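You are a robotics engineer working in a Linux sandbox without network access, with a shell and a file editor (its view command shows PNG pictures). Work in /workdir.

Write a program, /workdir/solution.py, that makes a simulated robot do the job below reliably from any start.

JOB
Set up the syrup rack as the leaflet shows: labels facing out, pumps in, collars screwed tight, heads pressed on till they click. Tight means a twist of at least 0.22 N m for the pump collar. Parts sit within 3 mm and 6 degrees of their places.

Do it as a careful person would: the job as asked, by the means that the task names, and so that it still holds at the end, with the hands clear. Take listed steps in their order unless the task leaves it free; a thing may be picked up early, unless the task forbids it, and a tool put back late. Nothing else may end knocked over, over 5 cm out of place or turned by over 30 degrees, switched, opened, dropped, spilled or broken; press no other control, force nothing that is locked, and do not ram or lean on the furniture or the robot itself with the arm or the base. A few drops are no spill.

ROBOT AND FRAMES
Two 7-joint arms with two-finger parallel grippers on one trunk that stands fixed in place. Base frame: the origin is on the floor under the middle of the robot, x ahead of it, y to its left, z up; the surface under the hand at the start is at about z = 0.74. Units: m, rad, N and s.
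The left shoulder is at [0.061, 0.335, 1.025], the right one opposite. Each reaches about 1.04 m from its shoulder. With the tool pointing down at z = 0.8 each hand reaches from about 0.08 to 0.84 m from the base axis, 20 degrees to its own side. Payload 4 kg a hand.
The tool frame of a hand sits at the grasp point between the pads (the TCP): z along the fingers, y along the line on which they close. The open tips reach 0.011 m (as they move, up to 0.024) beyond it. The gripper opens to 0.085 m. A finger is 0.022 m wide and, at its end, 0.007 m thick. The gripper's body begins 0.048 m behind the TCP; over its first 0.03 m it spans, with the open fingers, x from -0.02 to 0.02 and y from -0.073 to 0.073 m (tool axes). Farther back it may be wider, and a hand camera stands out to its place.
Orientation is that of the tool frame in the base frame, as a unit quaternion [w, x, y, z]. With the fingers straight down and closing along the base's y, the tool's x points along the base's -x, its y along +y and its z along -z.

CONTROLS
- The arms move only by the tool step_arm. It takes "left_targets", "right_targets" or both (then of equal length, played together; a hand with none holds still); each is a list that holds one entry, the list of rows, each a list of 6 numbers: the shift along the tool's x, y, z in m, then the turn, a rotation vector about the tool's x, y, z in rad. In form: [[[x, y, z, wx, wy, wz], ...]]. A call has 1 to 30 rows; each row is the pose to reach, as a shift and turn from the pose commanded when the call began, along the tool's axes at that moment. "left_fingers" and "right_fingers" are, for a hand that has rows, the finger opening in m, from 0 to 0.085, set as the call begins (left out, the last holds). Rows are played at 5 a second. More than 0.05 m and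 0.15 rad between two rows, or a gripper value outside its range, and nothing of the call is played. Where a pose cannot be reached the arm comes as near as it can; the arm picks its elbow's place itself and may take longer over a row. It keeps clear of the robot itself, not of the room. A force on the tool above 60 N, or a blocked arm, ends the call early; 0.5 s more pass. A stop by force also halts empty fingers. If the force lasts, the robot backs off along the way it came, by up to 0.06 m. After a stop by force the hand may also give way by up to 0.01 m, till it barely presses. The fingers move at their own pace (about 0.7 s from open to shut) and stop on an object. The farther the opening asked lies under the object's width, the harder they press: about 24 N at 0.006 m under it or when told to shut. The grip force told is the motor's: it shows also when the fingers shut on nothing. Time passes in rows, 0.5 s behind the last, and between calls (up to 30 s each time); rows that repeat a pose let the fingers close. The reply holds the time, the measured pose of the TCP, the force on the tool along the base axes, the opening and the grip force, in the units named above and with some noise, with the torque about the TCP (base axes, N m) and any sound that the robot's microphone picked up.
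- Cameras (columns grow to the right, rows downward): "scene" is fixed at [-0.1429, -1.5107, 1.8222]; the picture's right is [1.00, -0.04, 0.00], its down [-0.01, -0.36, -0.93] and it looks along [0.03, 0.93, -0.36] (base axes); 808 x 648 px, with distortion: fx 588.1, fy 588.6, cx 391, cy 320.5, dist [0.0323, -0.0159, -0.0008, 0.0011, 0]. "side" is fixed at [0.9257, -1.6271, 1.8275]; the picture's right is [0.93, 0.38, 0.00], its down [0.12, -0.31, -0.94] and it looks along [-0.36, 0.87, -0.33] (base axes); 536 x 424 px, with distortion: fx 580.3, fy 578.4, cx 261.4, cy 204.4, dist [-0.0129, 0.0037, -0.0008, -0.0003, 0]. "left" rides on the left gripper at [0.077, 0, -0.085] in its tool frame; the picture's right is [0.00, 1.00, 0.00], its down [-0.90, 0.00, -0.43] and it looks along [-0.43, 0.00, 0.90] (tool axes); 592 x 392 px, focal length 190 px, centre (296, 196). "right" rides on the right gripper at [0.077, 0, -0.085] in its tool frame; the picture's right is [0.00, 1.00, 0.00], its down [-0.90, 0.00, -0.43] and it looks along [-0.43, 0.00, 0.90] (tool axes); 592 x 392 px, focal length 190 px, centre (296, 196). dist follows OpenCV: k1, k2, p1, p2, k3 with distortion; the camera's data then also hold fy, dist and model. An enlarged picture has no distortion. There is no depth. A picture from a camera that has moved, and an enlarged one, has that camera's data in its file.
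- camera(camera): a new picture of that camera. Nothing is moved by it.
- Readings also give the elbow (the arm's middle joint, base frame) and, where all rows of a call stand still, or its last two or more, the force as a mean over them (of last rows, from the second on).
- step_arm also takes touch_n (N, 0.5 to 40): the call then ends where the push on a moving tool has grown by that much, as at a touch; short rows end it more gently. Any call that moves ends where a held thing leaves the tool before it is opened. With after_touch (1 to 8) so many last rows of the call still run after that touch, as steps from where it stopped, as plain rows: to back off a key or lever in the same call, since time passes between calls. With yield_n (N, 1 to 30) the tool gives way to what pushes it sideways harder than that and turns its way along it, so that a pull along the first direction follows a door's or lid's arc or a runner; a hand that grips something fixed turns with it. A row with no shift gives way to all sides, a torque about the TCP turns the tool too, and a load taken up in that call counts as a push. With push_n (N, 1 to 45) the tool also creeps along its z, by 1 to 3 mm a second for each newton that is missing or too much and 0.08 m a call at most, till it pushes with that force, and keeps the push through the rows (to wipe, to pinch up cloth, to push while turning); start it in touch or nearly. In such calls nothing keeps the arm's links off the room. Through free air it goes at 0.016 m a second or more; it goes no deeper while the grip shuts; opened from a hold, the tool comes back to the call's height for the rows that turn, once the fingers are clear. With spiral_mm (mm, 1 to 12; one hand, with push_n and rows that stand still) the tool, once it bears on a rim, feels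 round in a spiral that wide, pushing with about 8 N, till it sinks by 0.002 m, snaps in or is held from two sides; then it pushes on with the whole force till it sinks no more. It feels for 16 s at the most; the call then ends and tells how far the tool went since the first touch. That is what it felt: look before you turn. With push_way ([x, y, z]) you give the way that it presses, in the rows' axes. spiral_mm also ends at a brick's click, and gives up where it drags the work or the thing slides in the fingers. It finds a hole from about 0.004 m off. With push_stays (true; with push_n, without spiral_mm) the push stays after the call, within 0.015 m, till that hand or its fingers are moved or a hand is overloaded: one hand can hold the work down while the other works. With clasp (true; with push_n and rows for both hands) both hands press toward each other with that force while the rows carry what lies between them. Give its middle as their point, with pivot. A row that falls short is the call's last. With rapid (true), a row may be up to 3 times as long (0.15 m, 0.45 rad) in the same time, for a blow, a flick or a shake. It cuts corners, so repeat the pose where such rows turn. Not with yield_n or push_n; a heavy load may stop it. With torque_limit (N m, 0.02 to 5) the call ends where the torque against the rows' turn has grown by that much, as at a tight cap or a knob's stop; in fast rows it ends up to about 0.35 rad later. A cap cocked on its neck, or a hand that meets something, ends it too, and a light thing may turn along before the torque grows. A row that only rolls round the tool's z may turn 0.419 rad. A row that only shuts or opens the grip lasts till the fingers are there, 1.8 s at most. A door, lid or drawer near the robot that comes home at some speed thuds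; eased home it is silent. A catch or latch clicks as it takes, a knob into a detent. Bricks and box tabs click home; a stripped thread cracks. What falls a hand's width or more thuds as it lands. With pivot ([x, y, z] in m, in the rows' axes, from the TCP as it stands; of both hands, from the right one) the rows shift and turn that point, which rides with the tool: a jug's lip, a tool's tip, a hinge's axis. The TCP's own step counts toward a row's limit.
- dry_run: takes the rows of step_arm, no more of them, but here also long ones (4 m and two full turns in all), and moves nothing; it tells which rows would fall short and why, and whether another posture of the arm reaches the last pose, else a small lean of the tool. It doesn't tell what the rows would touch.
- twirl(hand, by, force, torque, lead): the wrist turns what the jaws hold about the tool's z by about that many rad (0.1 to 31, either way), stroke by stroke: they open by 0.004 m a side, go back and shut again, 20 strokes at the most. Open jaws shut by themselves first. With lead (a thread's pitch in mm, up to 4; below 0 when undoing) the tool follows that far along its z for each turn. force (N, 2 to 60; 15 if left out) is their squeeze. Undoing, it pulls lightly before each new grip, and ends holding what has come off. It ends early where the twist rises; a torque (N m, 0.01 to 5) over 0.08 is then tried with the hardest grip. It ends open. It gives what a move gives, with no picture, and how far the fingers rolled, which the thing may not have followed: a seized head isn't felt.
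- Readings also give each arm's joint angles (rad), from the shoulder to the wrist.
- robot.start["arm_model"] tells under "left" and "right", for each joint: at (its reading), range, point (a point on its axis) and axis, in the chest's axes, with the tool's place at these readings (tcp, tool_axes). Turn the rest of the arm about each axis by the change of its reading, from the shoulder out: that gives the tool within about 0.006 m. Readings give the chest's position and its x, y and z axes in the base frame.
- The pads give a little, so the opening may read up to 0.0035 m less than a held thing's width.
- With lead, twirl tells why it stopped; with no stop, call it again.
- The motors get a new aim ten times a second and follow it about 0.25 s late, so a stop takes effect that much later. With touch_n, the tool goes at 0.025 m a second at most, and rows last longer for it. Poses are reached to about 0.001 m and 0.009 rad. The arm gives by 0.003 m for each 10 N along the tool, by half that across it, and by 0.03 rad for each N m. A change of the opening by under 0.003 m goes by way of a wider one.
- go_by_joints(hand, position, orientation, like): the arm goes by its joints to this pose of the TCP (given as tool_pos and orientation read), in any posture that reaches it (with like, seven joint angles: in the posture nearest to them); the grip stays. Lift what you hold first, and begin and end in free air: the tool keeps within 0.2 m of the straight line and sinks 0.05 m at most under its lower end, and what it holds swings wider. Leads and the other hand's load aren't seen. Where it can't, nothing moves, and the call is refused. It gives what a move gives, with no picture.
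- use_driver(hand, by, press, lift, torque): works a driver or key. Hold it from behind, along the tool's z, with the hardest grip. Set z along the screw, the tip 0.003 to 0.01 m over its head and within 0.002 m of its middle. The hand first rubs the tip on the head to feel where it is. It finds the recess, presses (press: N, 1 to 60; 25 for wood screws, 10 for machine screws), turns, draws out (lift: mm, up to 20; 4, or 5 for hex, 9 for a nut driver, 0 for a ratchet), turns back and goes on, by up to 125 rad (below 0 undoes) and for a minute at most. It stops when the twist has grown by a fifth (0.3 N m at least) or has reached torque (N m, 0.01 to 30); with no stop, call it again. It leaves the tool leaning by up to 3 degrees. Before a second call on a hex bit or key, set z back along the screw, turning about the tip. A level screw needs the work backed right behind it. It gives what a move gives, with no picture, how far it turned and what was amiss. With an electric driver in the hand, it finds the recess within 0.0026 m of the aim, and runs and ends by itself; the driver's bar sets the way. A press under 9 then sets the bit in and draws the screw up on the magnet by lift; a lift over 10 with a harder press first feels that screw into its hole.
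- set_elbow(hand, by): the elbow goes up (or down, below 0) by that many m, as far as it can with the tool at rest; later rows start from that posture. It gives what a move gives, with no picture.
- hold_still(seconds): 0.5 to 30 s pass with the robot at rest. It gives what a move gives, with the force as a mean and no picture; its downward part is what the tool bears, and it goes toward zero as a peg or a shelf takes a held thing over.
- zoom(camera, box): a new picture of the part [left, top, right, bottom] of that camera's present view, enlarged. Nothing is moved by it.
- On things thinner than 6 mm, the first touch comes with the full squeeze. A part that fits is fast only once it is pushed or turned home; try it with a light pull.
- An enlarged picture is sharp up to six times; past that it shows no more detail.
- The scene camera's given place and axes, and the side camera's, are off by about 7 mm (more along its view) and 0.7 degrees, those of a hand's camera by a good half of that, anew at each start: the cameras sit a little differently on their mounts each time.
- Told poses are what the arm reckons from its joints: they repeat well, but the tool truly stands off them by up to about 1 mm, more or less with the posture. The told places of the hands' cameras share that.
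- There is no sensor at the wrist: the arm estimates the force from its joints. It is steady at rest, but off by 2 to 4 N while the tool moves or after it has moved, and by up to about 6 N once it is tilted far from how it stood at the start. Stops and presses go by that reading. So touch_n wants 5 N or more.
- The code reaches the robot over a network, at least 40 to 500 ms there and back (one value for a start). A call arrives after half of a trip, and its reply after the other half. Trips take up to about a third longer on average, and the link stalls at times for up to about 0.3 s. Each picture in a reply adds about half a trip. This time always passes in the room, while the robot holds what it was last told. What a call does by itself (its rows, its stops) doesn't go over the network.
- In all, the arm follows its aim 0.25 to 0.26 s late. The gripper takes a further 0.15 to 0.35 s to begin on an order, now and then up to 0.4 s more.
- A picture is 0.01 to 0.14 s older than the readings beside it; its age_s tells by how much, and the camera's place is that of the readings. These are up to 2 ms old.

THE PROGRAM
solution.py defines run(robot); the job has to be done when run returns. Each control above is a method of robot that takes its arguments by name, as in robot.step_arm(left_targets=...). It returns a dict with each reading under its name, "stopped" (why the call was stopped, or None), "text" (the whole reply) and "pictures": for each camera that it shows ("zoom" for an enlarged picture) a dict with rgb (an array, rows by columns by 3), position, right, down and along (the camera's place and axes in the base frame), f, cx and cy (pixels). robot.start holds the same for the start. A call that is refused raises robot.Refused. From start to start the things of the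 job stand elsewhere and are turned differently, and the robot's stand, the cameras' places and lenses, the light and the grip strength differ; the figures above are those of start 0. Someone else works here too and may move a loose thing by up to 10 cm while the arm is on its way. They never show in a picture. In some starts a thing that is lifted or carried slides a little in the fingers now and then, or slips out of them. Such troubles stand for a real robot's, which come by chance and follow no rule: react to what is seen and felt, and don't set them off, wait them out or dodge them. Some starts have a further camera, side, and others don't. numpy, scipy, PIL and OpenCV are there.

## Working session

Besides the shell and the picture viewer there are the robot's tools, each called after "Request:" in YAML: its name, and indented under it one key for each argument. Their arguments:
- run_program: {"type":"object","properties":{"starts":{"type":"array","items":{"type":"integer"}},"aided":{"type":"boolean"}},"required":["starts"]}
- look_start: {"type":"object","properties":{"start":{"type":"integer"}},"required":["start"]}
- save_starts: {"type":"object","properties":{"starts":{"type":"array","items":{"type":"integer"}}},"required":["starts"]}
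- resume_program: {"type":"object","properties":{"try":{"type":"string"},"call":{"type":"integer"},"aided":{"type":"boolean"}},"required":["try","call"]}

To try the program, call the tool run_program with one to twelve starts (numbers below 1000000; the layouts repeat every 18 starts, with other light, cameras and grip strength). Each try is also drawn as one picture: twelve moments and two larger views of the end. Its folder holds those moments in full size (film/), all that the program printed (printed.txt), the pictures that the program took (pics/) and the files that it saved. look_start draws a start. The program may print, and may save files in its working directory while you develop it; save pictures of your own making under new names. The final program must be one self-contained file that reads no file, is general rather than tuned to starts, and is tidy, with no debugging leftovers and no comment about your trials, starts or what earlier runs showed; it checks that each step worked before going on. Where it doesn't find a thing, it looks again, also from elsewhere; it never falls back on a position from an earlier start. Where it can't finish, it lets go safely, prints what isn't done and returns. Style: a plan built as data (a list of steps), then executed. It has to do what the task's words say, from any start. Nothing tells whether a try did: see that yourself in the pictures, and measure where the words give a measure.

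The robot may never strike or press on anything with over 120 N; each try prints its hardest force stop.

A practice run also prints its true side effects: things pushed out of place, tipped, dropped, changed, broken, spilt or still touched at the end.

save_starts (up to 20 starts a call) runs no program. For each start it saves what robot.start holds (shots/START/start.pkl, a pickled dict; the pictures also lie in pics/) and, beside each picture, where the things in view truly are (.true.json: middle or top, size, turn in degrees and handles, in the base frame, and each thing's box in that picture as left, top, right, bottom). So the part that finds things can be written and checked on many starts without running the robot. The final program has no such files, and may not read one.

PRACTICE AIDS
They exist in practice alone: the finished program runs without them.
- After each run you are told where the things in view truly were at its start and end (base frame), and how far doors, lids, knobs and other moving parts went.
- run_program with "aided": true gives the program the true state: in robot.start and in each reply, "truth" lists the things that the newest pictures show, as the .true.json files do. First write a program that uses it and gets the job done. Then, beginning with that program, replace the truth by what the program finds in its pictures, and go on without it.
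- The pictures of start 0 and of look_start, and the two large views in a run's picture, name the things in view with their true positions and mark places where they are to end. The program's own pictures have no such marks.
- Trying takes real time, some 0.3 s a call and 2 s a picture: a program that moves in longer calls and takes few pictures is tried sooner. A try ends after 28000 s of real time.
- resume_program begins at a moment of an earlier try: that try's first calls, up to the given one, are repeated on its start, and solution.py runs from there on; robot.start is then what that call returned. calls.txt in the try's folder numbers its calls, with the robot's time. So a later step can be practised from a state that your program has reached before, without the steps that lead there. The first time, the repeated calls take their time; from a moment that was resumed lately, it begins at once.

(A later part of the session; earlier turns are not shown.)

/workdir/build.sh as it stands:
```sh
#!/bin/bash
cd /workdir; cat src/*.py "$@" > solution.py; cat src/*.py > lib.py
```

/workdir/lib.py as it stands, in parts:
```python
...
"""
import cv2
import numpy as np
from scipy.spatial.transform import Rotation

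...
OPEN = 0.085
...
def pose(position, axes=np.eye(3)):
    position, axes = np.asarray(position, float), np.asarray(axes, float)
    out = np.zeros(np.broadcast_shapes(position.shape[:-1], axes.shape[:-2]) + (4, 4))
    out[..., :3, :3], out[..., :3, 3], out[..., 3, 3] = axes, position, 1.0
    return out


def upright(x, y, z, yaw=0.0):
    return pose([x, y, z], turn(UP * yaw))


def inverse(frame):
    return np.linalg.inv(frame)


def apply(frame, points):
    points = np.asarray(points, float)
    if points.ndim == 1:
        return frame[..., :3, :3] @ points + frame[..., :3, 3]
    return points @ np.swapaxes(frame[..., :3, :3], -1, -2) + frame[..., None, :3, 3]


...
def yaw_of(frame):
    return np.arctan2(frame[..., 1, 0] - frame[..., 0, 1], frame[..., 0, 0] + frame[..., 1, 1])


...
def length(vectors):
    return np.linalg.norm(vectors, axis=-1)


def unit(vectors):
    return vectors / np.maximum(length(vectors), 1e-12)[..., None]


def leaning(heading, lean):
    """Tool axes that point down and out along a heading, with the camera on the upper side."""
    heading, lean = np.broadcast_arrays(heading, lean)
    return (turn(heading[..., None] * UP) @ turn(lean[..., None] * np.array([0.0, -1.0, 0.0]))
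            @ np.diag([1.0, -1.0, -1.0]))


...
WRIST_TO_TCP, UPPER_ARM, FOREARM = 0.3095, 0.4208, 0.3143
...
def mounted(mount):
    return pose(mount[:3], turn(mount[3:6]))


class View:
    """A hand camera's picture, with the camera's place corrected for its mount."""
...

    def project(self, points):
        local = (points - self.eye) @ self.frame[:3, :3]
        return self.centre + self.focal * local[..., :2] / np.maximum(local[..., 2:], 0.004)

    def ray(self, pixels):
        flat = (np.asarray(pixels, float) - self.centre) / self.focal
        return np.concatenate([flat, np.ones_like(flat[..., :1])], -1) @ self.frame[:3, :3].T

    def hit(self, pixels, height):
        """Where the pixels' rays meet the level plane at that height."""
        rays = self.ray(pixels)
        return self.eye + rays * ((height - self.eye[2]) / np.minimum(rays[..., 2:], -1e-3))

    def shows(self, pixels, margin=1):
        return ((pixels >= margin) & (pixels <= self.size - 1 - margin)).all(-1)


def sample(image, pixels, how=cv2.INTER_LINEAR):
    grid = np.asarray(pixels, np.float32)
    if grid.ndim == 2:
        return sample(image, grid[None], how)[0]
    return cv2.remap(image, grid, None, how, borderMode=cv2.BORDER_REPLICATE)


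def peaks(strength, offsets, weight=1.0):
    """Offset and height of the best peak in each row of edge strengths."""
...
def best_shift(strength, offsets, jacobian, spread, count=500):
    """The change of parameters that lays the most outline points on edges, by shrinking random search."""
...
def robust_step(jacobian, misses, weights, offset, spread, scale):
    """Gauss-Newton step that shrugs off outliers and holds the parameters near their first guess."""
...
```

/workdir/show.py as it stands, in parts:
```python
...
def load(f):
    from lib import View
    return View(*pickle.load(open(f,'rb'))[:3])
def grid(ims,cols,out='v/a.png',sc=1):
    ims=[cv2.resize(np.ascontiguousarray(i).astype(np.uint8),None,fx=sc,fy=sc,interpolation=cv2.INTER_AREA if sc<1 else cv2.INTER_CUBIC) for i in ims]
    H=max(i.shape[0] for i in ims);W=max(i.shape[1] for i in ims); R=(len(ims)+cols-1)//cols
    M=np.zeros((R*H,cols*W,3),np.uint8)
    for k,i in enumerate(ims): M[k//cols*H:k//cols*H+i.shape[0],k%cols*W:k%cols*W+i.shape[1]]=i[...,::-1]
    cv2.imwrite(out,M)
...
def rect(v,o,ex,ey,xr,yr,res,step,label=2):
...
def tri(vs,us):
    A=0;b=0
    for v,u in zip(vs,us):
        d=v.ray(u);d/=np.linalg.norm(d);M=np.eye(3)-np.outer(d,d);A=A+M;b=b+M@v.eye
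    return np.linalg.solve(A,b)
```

View /workdir/v/a.png

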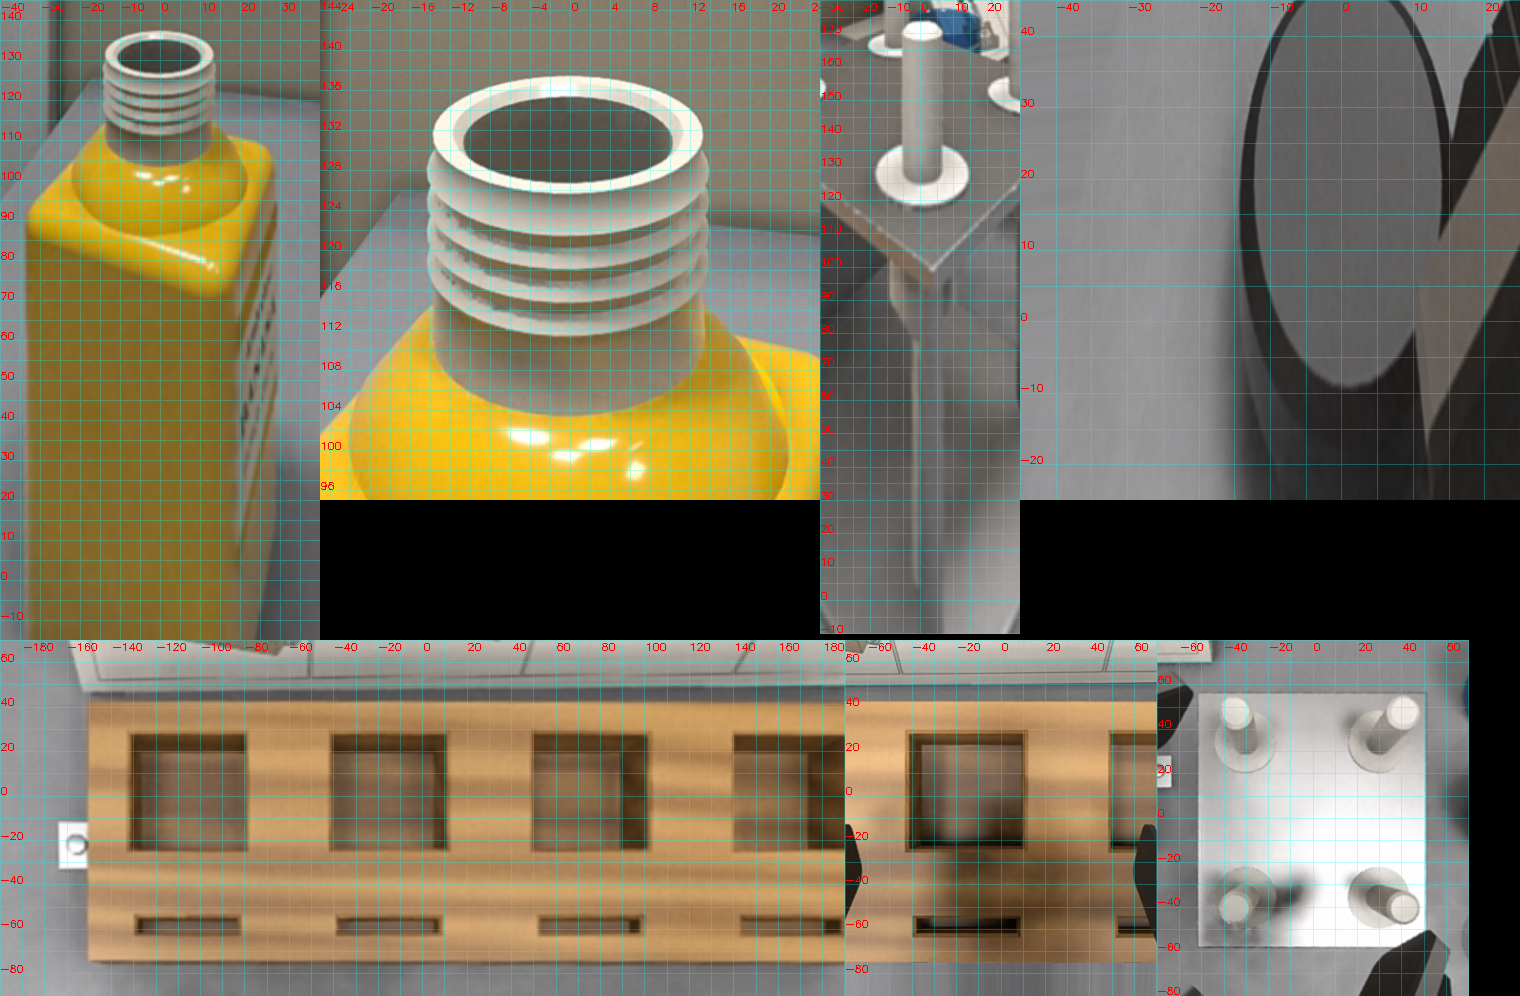

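```bash
cd /workdir && cat > src/30_shapes.py <<'E'

# ---------------------------------------------------------------------------- shapes

def ring(radius, height, sides=36):
    angles = np.arange(sides) * 2 * np.pi / sides
    return np.c_[radius * np.cos(angles), radius * np.sin(angles), np.full(sides, height)]


def oblong(x, y, half_x, half_y, height):
    return np.array([[x + a * half_x, y + b * half_y, height] for a, b in ((1, 1), (-1, 1), (-1, -1), (1, -1))])


class Solid:
    """A convex piece of a thing, from its corners in mm."""

    def __init__(self, corners, turned=False, traced=True):
        self.corners, self.turned, self.traced = np.concatenate(corners) / 1000, turned, traced
        self.planes = np.unique(ConvexHull(self.corners).equations.round(6), axis=0)
        low, high = self.corners.min(0), self.corners.max(0)
        self.middle, self.half = (low + high) / 2, (high - low) / 2

    def distance(self, points):
        """Signed distance from the box or cylinder that holds the piece."""
        off = abs(points - self.middle)
        if self.turned:
            off = np.stack([np.hypot(off[..., 0], off[..., 1]), off[..., 2]], -1) - self.half[1:]
        else:
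            off = off - self.half
        return length(off.clip(0)) + off.max(-1).clip(None, 0)

    def hides(self, points, eye, swell):
        near = points @ self.planes[:, :3].T + self.planes[:, 3] - swell
        far = self.planes[:, :3] @ eye + self.planes[:, 3] - swell
        cross = near / np.where(near == far, 1e-12, near - far)
        enter = np.where(near >= far, cross, 0).max(1).clip(0)
        return enter < np.where(near < far, cross, 1).min(1).clip(None, 1)


def lathe(*profile, traced=True):
    return Solid([ring(radius, height) for radius, height in profile], True, traced)


def block(x, y, half_x, half_y, foot, top, traced=True):
    return Solid([oblong(x, y, half_x, half_y, foot), oblong(x, y, half_x, half_y, top)], traced=traced)


def rounded_square(half, radius, height):
    arc = ring(radius, 0, 16)
    return np.concatenate([corner + arc[(arc[:, :2] * corner[:2] > -1e-6).all(1)]
                           for corner in oblong(0, 0, half - radius, half - radius, height)])


def pipe(radius, *ends):
    way = unit(np.subtract(ends[1], ends[0]))
    section = ring(radius, 0, 12) @ np.stack([np.cross([0, 1, 0], way), [0, 1, 0], way])
    return Solid([section + end for end in ends])


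class Shape:
    """A thing's solids, and the loops (mm) that show on its upper faces. Its front looks along -x."""

    def __init__(self, solids, loops=(), spacing=0.002):
        self.solids, self.loops, self.spacing = solids, [np.asarray(loop) / 1000 for loop in loops], spacing
        self.corners = np.concatenate([solid.corners for solid in solids])
        self.middle = (self.corners.min(0) + self.corners.max(0)) / 2
        self.radius = length(self.corners - self.middle).max()


def finger_tip(gap):
    """How far beyond the TCP the fingers end at that opening."""
    return np.sqrt(0.0572 ** 2 - (gap / 2 - 0.005) ** 2) - 0.0325


def gripper_balls(gap):
    """The hand as balls (x, y, z, radius) in its tool frame."""
    half, tip, shut = gap / 2, finger_tip(gap), 1 - gap / OPEN
    knuckle = (0.062 - 0.006 * shut ** 2, -0.090 + 0.024 * shut)
    rods = [((-0.0072, 0, 0.0072), (half + 0.0038, tip - 0.0038), (half + 0.0038, tip - 0.034), 0.0038, 6),
            ((0,), (half + 0.0075, tip - 0.017), (half + 0.0075, tip - 0.038), 0.007, 4),
            ((0,), (half + 0.016, tip - 0.049), (half + 0.016, tip - 0.049), 0.009, 1),
            ((-0.011, 0.011), (half + 0.008, tip - 0.046), (0.0132, -0.0805), 0.008, 6),
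            ((-0.006, 0.006), (half + 0.0245, tip - 0.052), knuckle, 0.0075, 5)]
    finger = np.array([[x, y, z, radius] for xs, a, b, radius, count in rods for x in xs
                       for y, z in np.linspace(a, b, count)])
    palm = [[0, y, -0.068, 0.02] for y in (-0.015, 0.015)] + [[0, 0, -0.105, 0.04]]
    wrist = [[0, 0, z, 0.048] for z in np.linspace(-0.14, -WRIST_TO_TCP, 5)]
    camera = [[0.082, 0, -0.096, 0.024], [0.06, 0, -0.12, 0.016]] + [[0.06, y, -0.153, 0.026] for y in (-0.027, 0.027)]
    return np.concatenate([finger, finger * [1, -1, 1, 1], palm, wrist, camera])


def behind_hand(view, points, swell=0.0015):
    balls = gripper_balls(view.gap)
    balls = balls[(balls[:, 0] < 0.03) & (balls[:, 2] > -0.11)]
    centres, sights = apply(view.tool, balls[:, :3]) - view.eye, points - view.eye
    along = unit(sights) @ centres.T
    nearest = np.clip(along, 0, length(sights)[:, None])
    return (length(centres) ** 2 - nearest * (2 * along - nearest) < (balls[:, 3] + swell) ** 2).any(1)


def behind(shape, frame, eye, points, swell):
    back = inverse(frame)
    points, eye = apply(back, points), apply(back, eye)
    sights = unit(points - eye)
    near = length(np.cross(sights, shape.middle - eye)) < shape.radius + abs(swell)
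    hidden = np.zeros(len(points), bool)
    if near.any():
        hidden[near] = np.any([solid.hides(points[near], eye, swell) for solid in shape.solids], 0)
    return hidden


def in_sight(view, points, screens=()):
    seen = view.shows(view.project(points), 2) & ~behind_hand(view, points)
    for thing in screens:
        seen[seen] = ~behind(thing.shape, thing.frame, view.eye, points[seen], 0.0015)
    return seen


def outline(shape, frame, view, screens=()):
    """Points (thing's frame) on the edges that a view shows of a thing, and the edges' normals in the picture."""
    loops = [loop for loop in shape.loops if apply(inverse(frame), view.eye)[2] > loop[0, 2]]
    for solid in shape.solids:
        if solid.traced:
            flat = view.project(apply(frame, solid.corners)).astype(np.float32)
            loops.append(solid.corners[cv2.convexHull(flat, returnPoints=False)[:, 0]])
    spacing = max(shape.spacing, 1.5 * length(apply(frame, shape.middle) - view.eye) / view.focal)
    points, ways = [], []
    for loop in loops:
        sides = np.roll(loop, -1, 0) - loop
        ends = np.cumsum(length(sides))
        count = max(6, int(ends[-1] / spacing))
        marks = (np.arange(count) + 0.5) * ends[-1] / count
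        at = np.searchsorted(ends, marks)
        ways.append(unit(sides[at]))
        points.append(loop[at] + sides[at] - ways[-1] * (ends[at] - marks)[:, None])
    points, ways = np.concatenate(points), np.concatenate(ways)
    placed = apply(frame, points)
    seen = in_sight(view, placed, screens) & ~behind(shape, frame, view.eye, placed, -0.0002)
    along = view.project(apply(frame, points[seen] + 1e-4 * ways[seen])) - view.project(placed[seen])
    return points[seen], unit(along) @ np.array([[0, 1], [-1, 0]])


def edge_strength(view, pixels, normals, offsets):
    """How sharply the colour changes along each normal, from 0 to 1; edges that run another way count little."""
    lines = pixels[:, None] + normals[:, None] * offsets[:, None]
    across, down = np.split(sample(view.slopes, lines, cv2.INTER_CUBIC), 2, -1)
    nx, ny = normals[:, :1, None], normals[:, 1:, None]
    change = (length(across * nx + down * ny) - length(across * ny - down * nx)).clip(0) * view.shows(lines)
    return change / (change + 0.06)


def fit(shape, guess, views, spread, basis=None, screens=(), reach=0.004):
    """Lays a thing's outline on the edges in the views.

    The pose may shift along and turn about the axes of the basis by about the spread; edges are
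    looked for as far as the reach. Returns the pose and the share of its outline that lies on edges.
    """
    basis = pose(guess[:3, 3]) if basis is None else basis
    spread, state = np.maximum(spread, 1e-6), np.zeros(6)
    inner, match = inverse(basis) @ guess, 0.0

    def placed(change):
        return basis @ mounted(change) @ inner

    for searching, share in ((True, 1.0), (False, 0.2), (False, 0.1)):
        frame, strengths, jacobians, grains = placed(state), [], [], []
        nudged = np.stack([placed(state + 1e-5 * e) for e in np.eye(6)])
        sizes = [length(apply(frame, shape.middle) - view.eye) / view.focal for view in views]
        span = max(reach * share, 2.5 * min(sizes))
        offsets = np.linspace(-span, span, int(np.clip(4 * span / min(sizes), 11, 91)))
        for view, size in zip(views, sizes):
            points, normals = outline(shape, frame, view, screens)
            if len(points):
                pixels = view.project(apply(frame, points))
                strengths.append(edge_strength(view, pixels, normals, offsets / size))
                jacobians.append(((view.project(apply(nudged, points)) - pixels) * normals).sum(-1).T * size / 1e-5)
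                grains.append(np.full(len(points), 0.0002 + 0.5 * size))
        if sum(map(len, grains)) < 10:
            return guess, 0.0
        strength, jacobian, grain = np.concatenate(strengths), np.concatenate(jacobians), np.concatenate(grains)
        if searching:
            state += best_shift(strength, offsets, jacobian, spread)
        else:
            misses, height = peaks(strength, offsets, np.exp(-0.5 * (offsets / span) ** 2))
            step = robust_step(jacobian, misses, height * (height > 0.2), state, spread, grain)
            state += step
            match = np.mean(np.clip(4 * height - 0.8, 0, 1) * (abs(misses - jacobian @ step) < 2 * grain))
    return placed(state), float(match)

E
sed -i 's/^from scipy.spatial.transform import Rotation/from scipy.spatial import ConvexHull\nfrom scipy.spatial.transform import Rotation/; s/^import cv2/from functools import cached_property\n\nimport cv2/' src/00_head.py
python3 - <<'E'
s=open('/workdir/src/20_vision.py').read()
s=s.replace('''    def project(self, points):''','''    @cached_property
    def slopes(self):
        down, across = np.gradient(np.log(self.rgb + 25), axis=(0, 1))
        return np.concatenate([across, down], -1)

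    def project(self, points):''')
s=s.replace('''        return sample(image, grid[None], how)[0]
''','''        return sample(image, grid[None], how)[0]
    if image.ndim == 3 and image.shape[2] > 4:
        return np.concatenate([sample(part, grid, how) for part in np.split(image, 2, -1)], -1)
''')
s=s.replace('''        return np.concatenate([across, down], -1)
''','''        return across, down
''').replace('''    if image.ndim == 3 and image.shape[2] > 4:
        return np.concatenate([sample(part, grid, how) for part in np.split(image, 2, -1)], -1)
''','')
open('/workdir/src/20_vision.py','w').write(s)
s=open('/workdir/src/30_shapes.py').read()
s=s.replace("across, down = np.split(sample(view.slopes, lines, cv2.INTER_CUBIC), 2, -1)","across, down = (sample(slope, lines, cv2.INTER_CUBIC) for slope in view.slopes)")
open('/workdir/src/30_shapes.py','w').write(s)
E
cat > src/35_parts.py <<'E'

POCKET_PITCH, SLOT_AHEAD, RACK_TOP, POCKET_FLOOR, SLOT_FLOOR = 0.090, 0.060, 0.030, 0.008, 0.016
POCKET_YS = POCKET_PITCH * np.array([1.5, 0.5, -0.5, -1.5])
RACK = Shape([block(-18, 0, 59, 180, 0, 30, traced=False)],
             [oblong(-18, 0, 59, 180, 30)] + [oblong(0, y, 26.6, 26.6, 30) for y in POCKET_YS * 1000]
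             + [oblong(-60, y, 4.7, 23.8, 30) for y in POCKET_YS * 1000], spacing=0.005)
BOTTLE = Shape([Solid([rounded_square(23, 2, 0), rounded_square(25, 4, 3), rounded_square(25, 4, 96),
                       rounded_square(23.8, 2.8, 98.8), rounded_square(21.5, 0.5, 100)]),
                lathe((22, 100), (19.5, 105.5), (13.5, 111), traced=False),
                lathe((13.5, 111), (14, 118), (14, 129), (13.4, 132.5))],
               [ring(10.4, 131.6)], spacing=0.003)
STEM = Shape([lathe((12.8, 0), (12.8, 2)), lathe((5.6, 2), (5.6, 44.5), (4.3, 46)),
              lathe((9, 0), (9, -35), (2.5, -45)), lathe((2.5, -45), (2.5, -119))], spacing=0.0015)
COLLAR = Shape([lathe((18.7, 0), (18.7, 16.6), (17.6, 18))], [ring(6.8, 18), ring(17.6, 18)], spacing=0.0015)
HEAD = Shape([lathe((15, 12), (15, 22), (13.3, 24)), lathe((11, 0), (11, 12)),
              pipe(3.7, (-14, 0, 17), (-37, 0, 16)), pipe(3.4, (-37, 0, 17), (-40.5, 0, 8))],
             [ring(13.3, 24)], spacing=0.0015)
TAG = Shape([block(0, 0, 3, 22, 0, 38)], [oblong(0, 0, 3, 22, 38)], spacing=0.0015)

E
./build.sh; cat >> show.py <<'E'
def over(v,items,screens=(),im=None,sc=1):
    from lib import outline,apply
    if im is None: im=cv2.resize(v.rgb.clip(0,255).astype(np.uint8),None,fx=sc,fy=sc,interpolation=cv2.INTER_CUBIC)
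    for sh,fr in items:
        P,_=outline(sh,fr,v,screens)
        for u in v.project(apply(fr,P)): cv2.circle(im,tuple(int(round(((k+.5)*sc-.5)*8)) for k in u),7,(0,255,255),-1,cv2.LINE_AA,3)
    return im
def dimfit(make,x0,frame,views,spread,reach=.003,it=5,span=.0012):
    """fits dims x (mm) of shape make(x) together with the pose"""
    import lib as l
    from scipy.spatial import cKDTree
    x=np.array(x0,float)
    frame,m=l.fit(make(x),frame,views,spread,reach=reach)
    for _ in range(it):
        J=[];M=[];W=[];G=[]
        sh=make(x); shs=[]
        for e in np.eye(len(x)):
            s=make(x+.15*e); s.spacing=1e-5; shs.append(s)
        for v in views:
            P,N=l.outline(sh,frame,v)
            if len(P)<5: continue
            size=np.linalg.norm(l.apply(frame,sh.middle)-v.eye)/v.focal; u=v.project(l.apply(frame,P)); sp=max(span,2*size); off=np.linspace(-sp,sp,31)
            mi,h=l.peaks(l.edge_strength(v,u,N,off/size),off,np.exp(-.5*(off/sp)**2)); j=[]
            b=l.pose(frame[:3,3])
            for e in np.eye(6): j.append(((v.project(l.apply(b@l.mounted(e*1e-5)@l.inverse(b)@frame,P))-u)*N).sum(1)*size/1e-5)
            for s in shs:
                Q,_=l.outline(s,frame,v); d,k=cKDTree(Q).query(P); j.append(np.clip(((v.project(l.apply(frame,Q[k]))-u)*N).sum(1)*size/.15e-3,-2,2)*(d<.002))
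            J.append(np.array(j).T);M.append(mi);W.append(h*(h>.25));G.append(np.full(len(h),.0002+.5*size))
        st=l.robust_step(np.vstack(J),np.hstack(M),np.hstack(W),0,np.r_[np.maximum(spread,1e-6),[.001]*len(x)],np.hstack(G))
        frame=b@l.mounted(st[:6])@l.inverse(b)@frame; x+=st[6:]*1e3
    print('dims',x.round(2),'pos',frame[:3,3].round(4),'yaw',np.degrees(l.yaw_of(frame)).round(2),'match',round(m,2),round(l.fit(make(x),frame,views,spread)[1],2))
    return make(x),frame
E
cat > t.py <<'E'
from show import *
from lib import *
import time
L=lambda n:load(f'runs/007_start2/{n}.pkl')
m={'l':np.array([2.5,.11,-2.89,-.16,.64,-12.37])*1e-3,'r':np.array([-.75,-2.29,-4.26,2.42,-1.46,-1.02])*1e-3}
C=lambda n:View(pickle.load(open(f'runs/004_start2/{n}.pkl','rb')),m[n[0]],.085)
far=[C(f'{h}{i:02d}b') for h in('left','right') for i in range(12)]
sp=np.array([.002,.002,0,0,0,.02])
mk=lambda x:Shape([block(-18,0,55,175,0,25,False)],[oblong(x[0],0,x[1],x[2],x[3])]+[oblong(0,y*x[4],x[5],x[5],x[3]) for y in(1.5,.5,-.5,-1.5)]+[oblong(x[6],y*x[4],x[7],x[8],x[3]) for y in(1.5,.5,-.5,-1.5)],.005)
ra=dimfit(mk,[-18,59,180,30,90,26.6,-60,4.7,23.8],upright(.707,0,.74),far+[L('r1'),L('r2')],sp)
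for i,v in enumerate(far):
    t=time.time();f,q=fit(ra[0],ra[1],[v],sp+[0,0,.002,0,0,0]); print(i,((f-ra[1])[:3,3]*1e3).round(1),np.degrees(yaw_of(f)).round(2),round(q,2),end=' | ')
print(time.time()-t)
mk=lambda x:Shape([Solid([rounded_square(x[0]-2,x[1]-2,0),rounded_square(x[0],x[1],3),rounded_square(x[0],x[1],x[2]-x[1]),rounded_square(x[0]-.29*x[1],x[1]*.71,x[2]-.29*x[1]),rounded_square(x[0]-.9*x[1],.1*x[1],x[2])]),lathe((22,100),(19.5,105.5),(13.5,111),traced=False),lathe((13.5,111),(x[3],118),(x[3],129),(x[4],x[5]))],[ring(x[6],x[7])],.003)
bo=dimfit(mk,[25,4,100,14,13.4,132.5,10.4,132.6],upright(.743,.46,.74,np.radians(80)),[L('b1'),L('b2'),L('b3')],sp)
co=dimfit(lambda x:Shape([lathe((x[0],0),(x[0],16.6),(x[1],18))],[ring(x[2],18),ring(x[1],18)],.0015),[18.7,17.6,6.8],upright(.714,.322,.74),[L('c1'),L('b2')],sp,span=.0006)
mk=lambda x:Shape([lathe((x[0],12),(x[0],22),(x[1],24)),lathe((11,0),(11,12)),pipe(x[2],(-14,0,x[3]),(x[4],0,x[5])),pipe(3.4,(x[4],0,x[5]),(x[6],0,x[7]))],[ring(x[1],24)],.0015)
he=dimfit(mk,[15,13.3,3.7,17,-37,16,-40.5,8],upright(.587-.0076,-.032-.0117,.74,np.radians(237)),[L('h1'),L('r2')]+far,sp+[0,0,0,0,0,.03],span=.0008)
mk=lambda x:Shape([lathe((x[0],0),(x[0],2)),lathe((x[1],2),(x[1],x[2]-1.5),(x[1]-1.5,x[2]))],spacing=.0015)
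st=dimfit(mk,[12.8,5.6,46],upright(.61,-.265,.867),[L('p1'),L('p2'),L('p3')],sp+[0,0,.002,0,0,0])
def balls(v,im):
    b=gripper_balls(v.gap); X=apply(v.tool,b[:,:3])
    for u,r,d in zip(v.project(X),b[:,3],(X-v.eye)@v.frame[:3,2]):
        if d>r*1.5: cv2.circle(im,tuple(int(k) for k in u),int(r*v.focal/d),(0,255,0),1)
    return im
import json
j=json.load(open('runs/004_start2/pics/052_zoom.json')); j['rgb']=cv2.imread('runs/004_start2/pics/052_zoom.png')[...,::-1]; sv=View(j,np.zeros(6),.085); sv.tool=pose([.5,-.2,1.05],leaning(0,0))
def hid(v):
    im=v.rgb.astype(np.uint8); g=np.stack(np.meshgrid(np.arange(0,592,3),np.arange(190,392,3)),-1).reshape(-1,2); h=behind_hand(v,v.eye+v.ray(g)); im[g[h,1],g[h,0]]=(0,255,0); return im
grid([over(L('b1'),[bo]),over(L('b2'),[bo]),over(L('h1'),[he]),over(L('r1'),[ra]),over(L('p1'),[(STEM,st[1])]),over(L('p2'),[st]),balls(sv,sv.rgb.astype(np.uint8))[180:572,100:692],hid(L('g25')),hid(L('b4'))],3,sc=.85)
E
python3 t.py
```

```text
dims [-17.88  58.59 180.05  32.59  89.52  25.95 -59.91   4.12  22.53] pos [7.076e-01 2.000e-04 7.400e-01] yaw -0.1 match 0.62 0.75
0 [-2.   0.5  0.2] -0.07 0.97 | 1 [-0.8 -0.5 -0.6] -0.06 0.98 | 2 [-0.7  0.8 -0.7] -0.07 0.89 | 3 [-0.2  0.4 -0.2] -0.16 0.92 | 4 [-1.5  0.2 -0.1] -0.04 0.96 | 5 [-0.6 -0.4 -0.9] 0.02 0.98 | 6 [-1.  -0.1 -0.6] -0.08 0.91 | 7 [-0.4 -0.1 -1.8] -0.14 0.96 | 8 [-1.5  0.3 -0.1] -0.09 0.89 | 9 [-0.5 -0.  -0.7] -0.12 0.98 | 10 [-0.8  0.4 -2.6] -0.05 0.88 | 11 [-1.5  0.   0.1] -0.03 0.97 | 12 [-0.1 -0.3  0.8] -0.11 0.95 | 13 [ 0.7 -0.5  0.3] -0.19 0.82 | 14 [ 0.4 -0.3  0.2] -0.19 0.9 | 15 [ 1.6 -0.3  0.2] -0.07 0.91 | 16 [ 1.7 -0.4  0.2] -0.08 0.91 | 17 [ 0.9 -0.5  0.1] -0.24 0.96 | 18 [ 0.8  0.1 -0.7] -0.12 0.98 | 19 [ 1.1  0.3 -2.2] -0.11 0.93 | 20 [ 0.9  0.4 -0.9] 0.04 0.91 | 21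 [ 0.3 -0.1 -0. ] -0.16 0.96 | 22 [ 0.4  0.3 -2. ] -0.14 0.92 | 23 [-0.4 -0.2  0.3] -0.09 0.98 | 0.012415885925292969
dims [ 24.54   5.65 103.51  14.    13.41 132.43  10.36 131.9 ] pos [0.7423 0.4601 0.74  ] yaw 80.06 match 0.61 0.78
dims [18.56 17.23  6.69] pos [0.7127 0.3215 0.74  ] yaw 1.45 match 0.56 0.71
dims [ 14.59  13.46   3.09  16.33 -36.83  15.   -39.96   9.87] pos [ 0.5791 -0.0431  0.74  ] yaw -122.9 match 0.41 0.41
dims [13.36  6.07 44.07] pos [ 0.6092 -0.2649  0.8683] yaw -0.27 match 0.56 0.69
```

View /workdir/v/a.png

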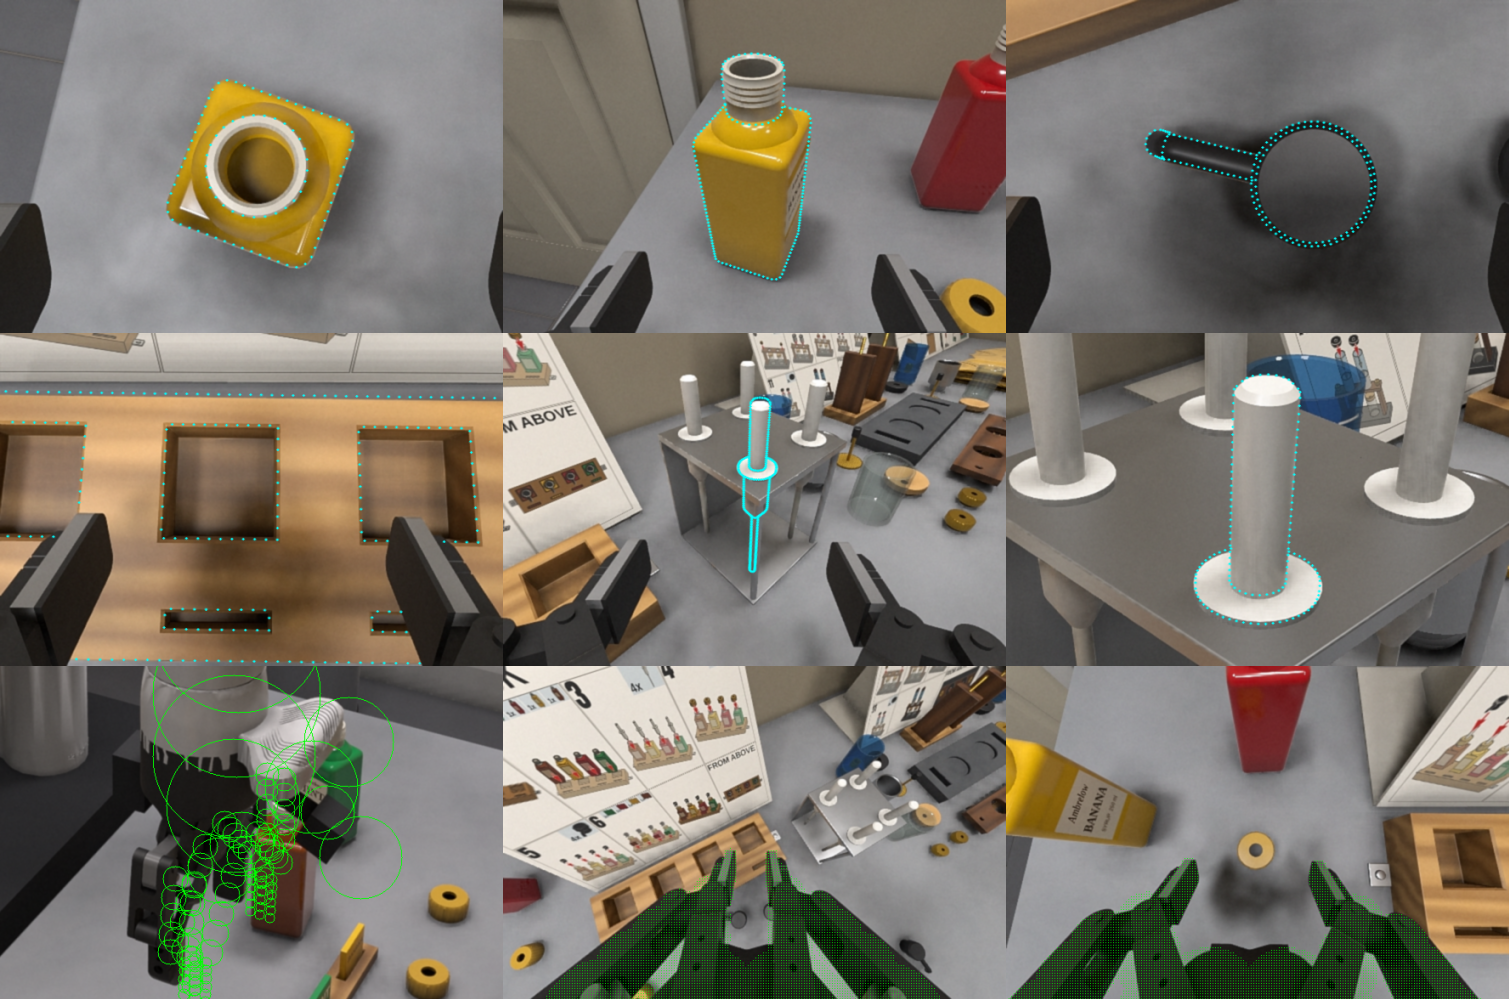

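```bash
cd /workdir && cat > t.py <<'E'
from show import *
from lib import *
from scipy.signal import find_peaks
L=lambda n:load(f'runs/007_start2/{n}.pkl')
m={'l':np.array([2.5,.11,-2.89,-.16,.64,-12.37])*1e-3,'r':np.array([-.75,-2.29,-4.26,2.42,-1.46,-1.02])*1e-3}
C=lambda n:View(pickle.load(open(f'runs/004_start2/{n}.pkl','rb')),m[n[0]],.085)
def prof(v,axis,a,b,c,w,z,th=.012):
    t=np.arange(a,b,.0001); s=np.linspace(c-w,c+w,30); A,B=np.meshgrid(t,s)
    P=np.stack([A,B,A*0+z] if axis=='x' else [B,A,A*0+z],-1)
    I=np.log(sample(v.rgb,v.project(P),cv2.INTER_CUBIC)+25).mean(0); g=cv2.GaussianBlur(length(np.gradient(I,axis=0))[None],(0,0),1.5)[0]
    k,_=find_peaks(g,height=th); print(axis,[(round(float(t[i]*1e3),1),int(g[i]*1000)) for i in k])
v=L('r1')
for z in(.770,.772):
    prof(v,'y',-.06,.13,.715,.008,z);prof(v,'x',.62,.76,.045,.01,z);prof(v,'y',-.04,.08,.6465,.001,z)
for n in('left11b','left10b','right10b'): prof(C(n),'y',-.19,.19,.722,.005,.772,.008)
def click(names,us): print(tri([C(n) for n in names],us).round(4))
click(['left00a','left06a','left10a','right07a'],[(246,116),(191,589-392),(750-592,622-392),(840-592,922-784)])
click(['left00a','left06a','left10a','right07a'],[(495,118),(419,589-392),(1043-592,522-392),(1063-592,1117-784)])
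a=rect(C('left09a'),(.707,0,.74),(0,-1,0),(1,0,0),(-600,700),(-350,400),1.6,50,2)
v=C('right00a');b=rect(v,(.707,0,.75),(0,-1,0),(1,0,0),(-250,750),(-350,300),1.3,50,2)
c=rect(C('left04a'),(.707,0,.75),(0,-1,0),(1,0,0),(-220,160),(-290,-160),.5,10,2)
grid([C('left09a').rgb,C('right09a').rgb],2,'v/b.png',1.3)
grid([a,b,c],2);cv2.imwrite('v/a.png',cv2.imread('v/a.png')[:770])
E
python3 t.py
```

```text
y [(-59.1, 143), (-58.1, 22), (-19.2, 21), (-18.3, 90), (17.8, 68), (19.4, 85), (20.9, 42), (55.2, 12), (65.6, 98), (66.8, 12), (71.3, 147), (72.2, 19), (73.2, 98), (109.3, 67), (110.2, 19)]
x [(630.2, 38), (641.3, 74), (643.3, 175), (644.5, 13), (646.3, 135), (647.6, 23), (649.9, 33), (650.5, 26), (651.2, 45), (681.1, 49), (682.7, 128), (684.9, 40), (728.0, 133), (729.1, 21), (732.2, 20), (733.0, 111), (733.9, 12), (735.0, 52), (747.6, 77), (754.3, 24), (755.3, 91)]
y [(-37.5, 16), (-36.8, 32), (-22.8, 158), (-21.5, 72), (20.5, 13), (21.3, 153), (22.1, 26), (23.1, 137), (27.9, 12), (29.1, 13), (32.0, 15), (33.8, 13), (40.2, 14), (42.0, 13), (60.1, 15), (61.6, 39), (62.3, 44), (65.9, 45), (67.9, 243), (69.9, 120)]
y [(-58.1, 145), (-57.2, 22), (-18.7, 21), (-17.8, 90), (17.9, 69), (19.5, 86), (20.9, 43), (54.9, 12), (65.2, 100), (66.3, 12), (70.8, 149), (71.7, 19), (72.7, 98), (108.4, 68), (109.3, 19)]
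x [(630.9, 38), (641.8, 76), (643.8, 176), (645.0, 13), (646.8, 137), (648.1, 24), (650.4, 33), (650.9, 27), (651.6, 45), (681.2, 49), (682.8, 130), (684.9, 40), (727.7, 134), (728.8, 21), (731.7, 20), (732.6, 112), (733.5, 13), (734.5, 52), (747.0, 78), (753.7, 24), (754.7, 91), (759.1, 78), (759.8, 85)]
y [(-36.8, 28), (-36.0, 12), (-22.2, 195), (-21.0, 74), (20.6, 13), (21.4, 150), (23.1, 126), (29.9, 12), (31.9, 12), (33.8, 13), (37.9, 12), (42.0, 13), (61.1, 29), (61.6, 28), (65.5, 23), (66.0, 21), (67.5, 244), (69.5, 117)]
y [(-163.0, 22), (-160.2, 91), (-142.6, 26), (-108.6, 63), (-72.6, 26), (-70.4, 84), (-69.0, 14), (-64.9, 8), (-62.5, 10), (-61.1, 24), (-20.8, 8), (-19.0, 63), (-18.3, 55), (17.7, 25), (18.6, 19), (19.8, 103), (21.1, 15), (66.1, 23), (67.9, 12), (68.7, 13), (70.8, 95), (72.8, 35), (109.3, 80), (110.9, 10), (148.0, 39), (157.6, 9), (159.2, 11), (160.6, 104), (163.1, 44), (180.7, 23)]
y [(-162.8, 17), (-159.9, 99), (-142.3, 18), (-140.9, 90), (-139.6, 20), (-108.2, 34), (-72.3, 41), (-70.1, 86), (-68.9, 13), (-64.1, 11), (-61.7, 15), (-60.4, 102), (-17.6, 47), (18.2, 76), (19.8, 50), (20.8, 19), (28.5, 9), (55.2, 15), (56.8, 13), (57.9, 12), (65.7, 33), (66.7, 9), (67.6, 8), (68.9, 15), (71.0, 92), (72.8, 79), (101.7, 156), (120.0, 10), (120.6, 12), (121.4, 14), (122.2, 11), (123.0, 15), (123.7, 13), (124.4, 12), (125.3, 13), (125.9, 14), (126.8, 12), (127.4, 13), (128.1, 10), (129.7, 9), (130.4, 9), (131.0, 9), (137.7, 10), (138.0, 10), (139.0, 12), (139.5, 12), (140.3, 8), (142.6, 9), (143.3, 10), (144.0, 12), (146.2, 14), (147.5, 9), (148.6, 14), (152.2, 8), (159.7, 20), (160.7, 156), (162.0, 13), (163.3, 65), (180.2, 30), (180.9, 27)]
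y [(-141.2, 13), (-139.9, 118), (-138.8, 30), (-133.5, 10), (-108.8, 47), (-96.4, 16), (-95.7, 12), (-94.9, 15), (-93.5, 13), (-92.7, 10), (-92.0, 13), (-91.5, 12), (-89.8, 15), (-88.3, 14), (-86.3, 21), (-84.2, 8), (-83.6, 13), (-83.0, 9), (-82.0, 11), (-81.3, 11), (-80.6, 11), (-79.8, 9), (-79.2, 9), (-77.5, 10), (-76.8, 13), (-75.2, 12), (-74.5, 11), (-69.0, 11), (-67.5, 10), (-66.6, 8), (-65.9, 14), (-64.3, 15), (-63.6, 14), (-62.7, 12), (-62.0, 12), (-61.1, 16), (-60.4, 18), (-58.7, 11), (-39.8, 97), (-24.4, 8), (-19.1, 47), (-18.1, 47), (17.7, 35), (19.4, 74), (21.7, 29), (56.5, 9), (66.9, 57), (68.7, 11), (70.7, 115), (72.5, 75), (108.3, 49), (138.9, 11), (148.0, 128), (149.3, 19), (151.5, 13), (159.5, 18), (160.6, 149), (161.9, 15), (163.1, 62), (180.0, 26), (180.9, 23)]
[0.7686 0.196  0.747 ]
[ 0.7522 -0.2188  0.7928]
```

View /workdir/v/a.png

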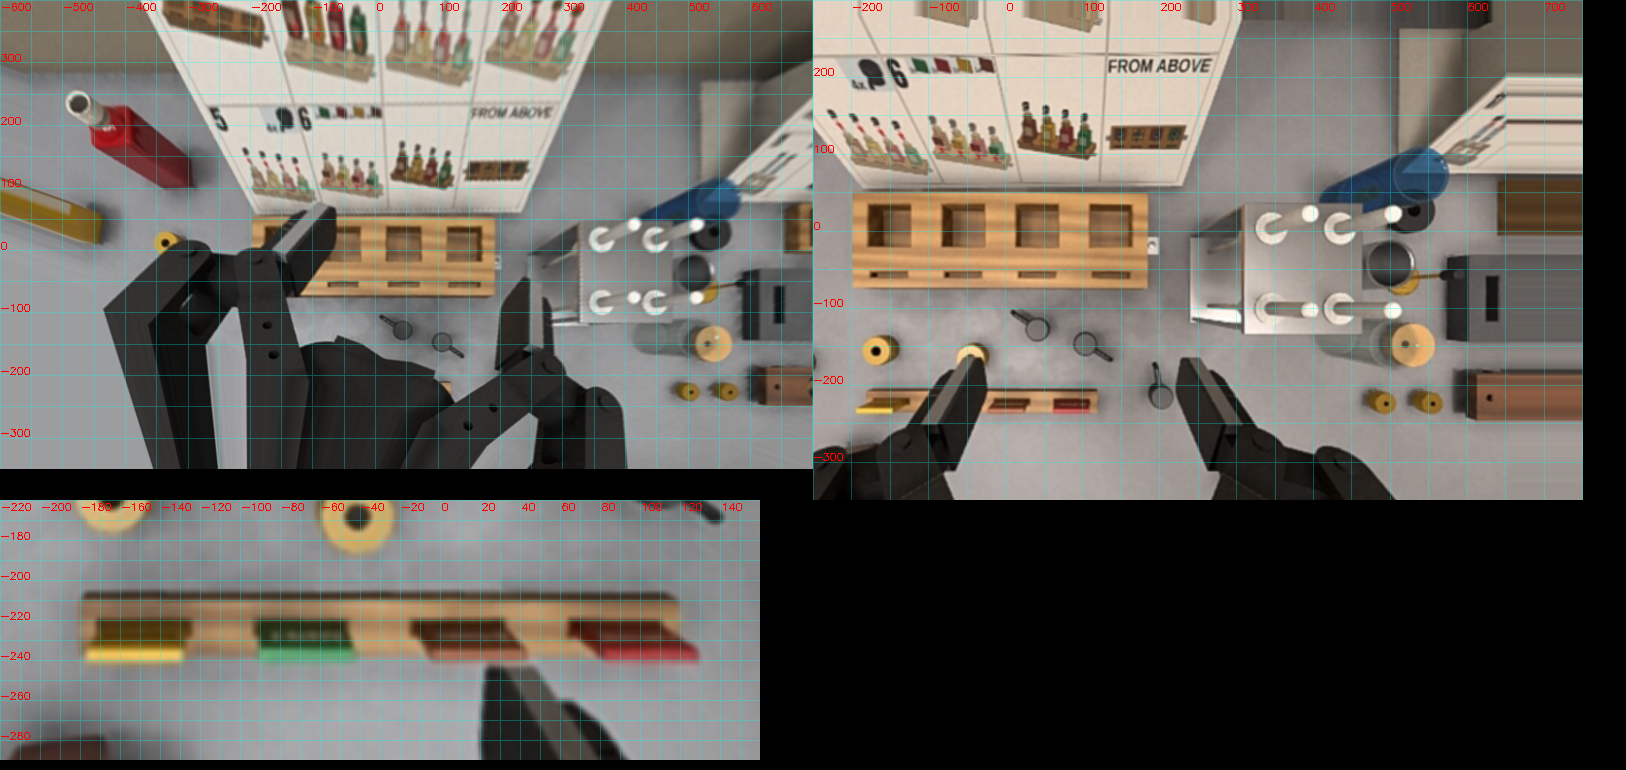

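View /workdir/v/b.png

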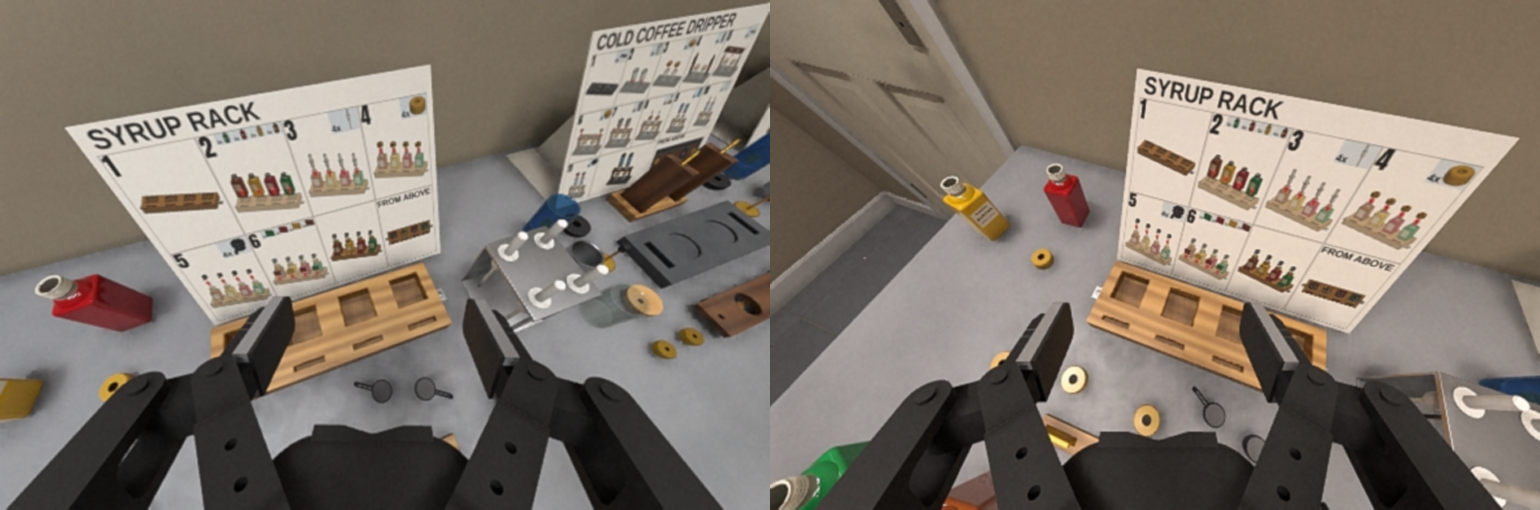

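```bash
cd /workdir && python3 - <<'E'
s=open('t.py').read().split("v=L('r1')")[0]
exec(s)
for n,y in(('left11b',.045),('left10b',.045),('right10b',.045),('right11b',.045),('left01b',.045)): prof(C(n),'x',.67,.74,y,.01,.772,.015); prof(C(n),'y',.01,.08,.72,.008,.772,.015)
vs=[C('left09a'),C('right09a')]
for a,b in(((67,127),(1138,69)),((431,65),(1519,138)),((441,254),(1351,332)),((389,234),(1304,279)),((428,221),(1364,294)),((387,247),(1301,292))):
    print((tri(vs,[np.array(a)/1.3,(np.array(b)-[770,0])/1.3])-[.708,0,.74]).round(4))
print(vs[1].hit((np.array([[1018,146],[772,432]])-[770,0])/1.3,.74)-[.708,0,0])
v=load('runs/007_start2/s0left.pkl'); t=np.arange(.1,.4,.002); I=sample(v.rgb,v.project(np.c_[t,t*0+.1,t*0+.74])).mean(1); print('front',t[np.argmax(np.diff(I))]-.708)
def rs(hx,hy,r,h):
    a=rounded_square(25,r,h); a[:,0]+=np.sign(a[:,0])*(hx-25); a[:,1]+=np.sign(a[:,1])*(hy-25); return a
mk=lambda x:Shape([Solid([rs(x[0]-1,x[3]-1,x[1]-1,0),rs(x[0],x[3],x[1],2),rs(x[0],x[3],x[1],x[2]-x[1]),rs(x[0]-.29*x[1],x[3]-.29*x[1],x[1]*.71,x[2]-.29*x[1]),rs(x[0]-.9*x[1],x[3]-.9*x[1],.1*x[1],x[2])]),lathe((22,100),(19.5,105.5),(13.5,111),traced=False),lathe((13.5,111),(14,118),(14,129),(13.4,132.5))],[ring(10.4,131.9)],.003)
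for i in (4,5.5): bo=dimfit(mk,[24.5,i,103,24.5],upright(.743,.46,.74,np.radians(80)),[L('b1'),L('b2'),L('b3')],np.array([.002,.002,0,0,0,.02]),it=10)
c=[t for t in __import__('json').load(open('shots/2/pics/000_left.true.json'))['things'] if 'bottle' in t['name']][0];print(c)
import glob
print(L('r1').focal,L('r1').centre,L('c1').focal,L('c1').centre)
prof(L('c1'),'x',.69,.735,.3215,.001,.758);prof(L('c1'),'y',.30,.345,.7127,.001,.758)
grid([rect(L('r1'),(.708,.045,.772),(0,-1,0),(1,0,0),(-35,35),(-72,35),.15,5),rect(C('right10b'),(.708,.045,.772),(0,-1,0),(1,0,0),(-35,35),(-72,35),.15,5),rect(L('b1'),(.7423,.4601,.838),(.985,-.173,0),(.173,.985,0),(-35,35),(-35,35),.15,5)],3)
E
```

```text
x [(680.3, 53), (681.3, 18), (721.4, 91), (732.6, 81)]
y [(17.8, 25), (18.6, 21), (19.7, 87), (21.1, 15), (66.1, 27), (70.7, 91), (72.7, 36)]
x [(679.7, 47), (681.5, 90), (682.5, 17), (684.3, 45), (685.2, 46), (686.9, 27), (730.3, 66), (732.6, 53), (734.4, 42)]
y [(18.2, 73), (19.7, 55), (20.7, 21), (55.4, 15), (65.7, 32), (70.9, 95), (72.8, 75)]
x [(680.9, 67), (682.7, 106), (683.7, 21), (685.9, 61), (686.9, 40), (688.5, 38), (731.9, 70), (734.1, 68), (735.7, 51)]
y [(17.7, 35), (19.4, 74), (21.6, 28), (66.9, 55), (70.6, 107), (72.4, 78)]
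x [(681.2, 38), (722.6, 89), (724.4, 15), (732.2, 17), (733.6, 94), (736.1, 21)]
y [(17.8, 44), (19.4, 59), (21.2, 20), (66.4, 32), (70.5, 78), (72.5, 61)]
x [(680.5, 23), (719.5, 59), (732.6, 58)]
y [(19.3, 61), (31.0, 24), (70.4, 59)]
[0.2052 0.1878 0.2637]
[ 0.2165 -0.236   0.2596]
[ 0.0527 -0.2261  0.0168]
[ 0.1218 -0.1461  0.0234]
[ 0.0953 -0.2091  0.0724]
[ 0.0702 -0.1225  0.067 ]
[[ 0.27712076  0.5705724   0.74      ]
 [-0.3598532   0.53281369  0.74      ]]
front -0.44799999999999984
dims [ 24.53   5.52 103.48  24.46] pos [0.7423 0.4601 0.74  ] yaw 80.15 match 0.66 0.75
dims [ 24.53   5.52 103.48  24.46] pos [0.7423 0.4601 0.74  ] yaw 80.15 match 0.75 0.76
{'name': 'caramel bottle', 'centre': [0.401, 0.189, 0.806], 'size': [0.05, 0.05, 0.133], 'yaw': -82.0, 'tilt': 0, 'foot_top_z': [0.74, 0.873], 'box': [237, 78, 281, 120]}
473.4 [304.2 131.8] 1133.8 [316.4  72.9]
x [(694.0, 127), (694.9, 31), (695.5, 182), (706.1, 674), (707.7, 140), (709.2, 39), (710.5, 15), (715.5, 12), (716.3, 16), (717.0, 17), (717.2, 17), (718.2, 20), (719.4, 251), (729.9, 104), (731.2, 106)]
y [(300.5, 21), (303.1, 59), (304.3, 192), (314.8, 186), (322.5, 29), (323.1, 29), (328.1, 283), (338.6, 165), (339.8, 74)]
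```

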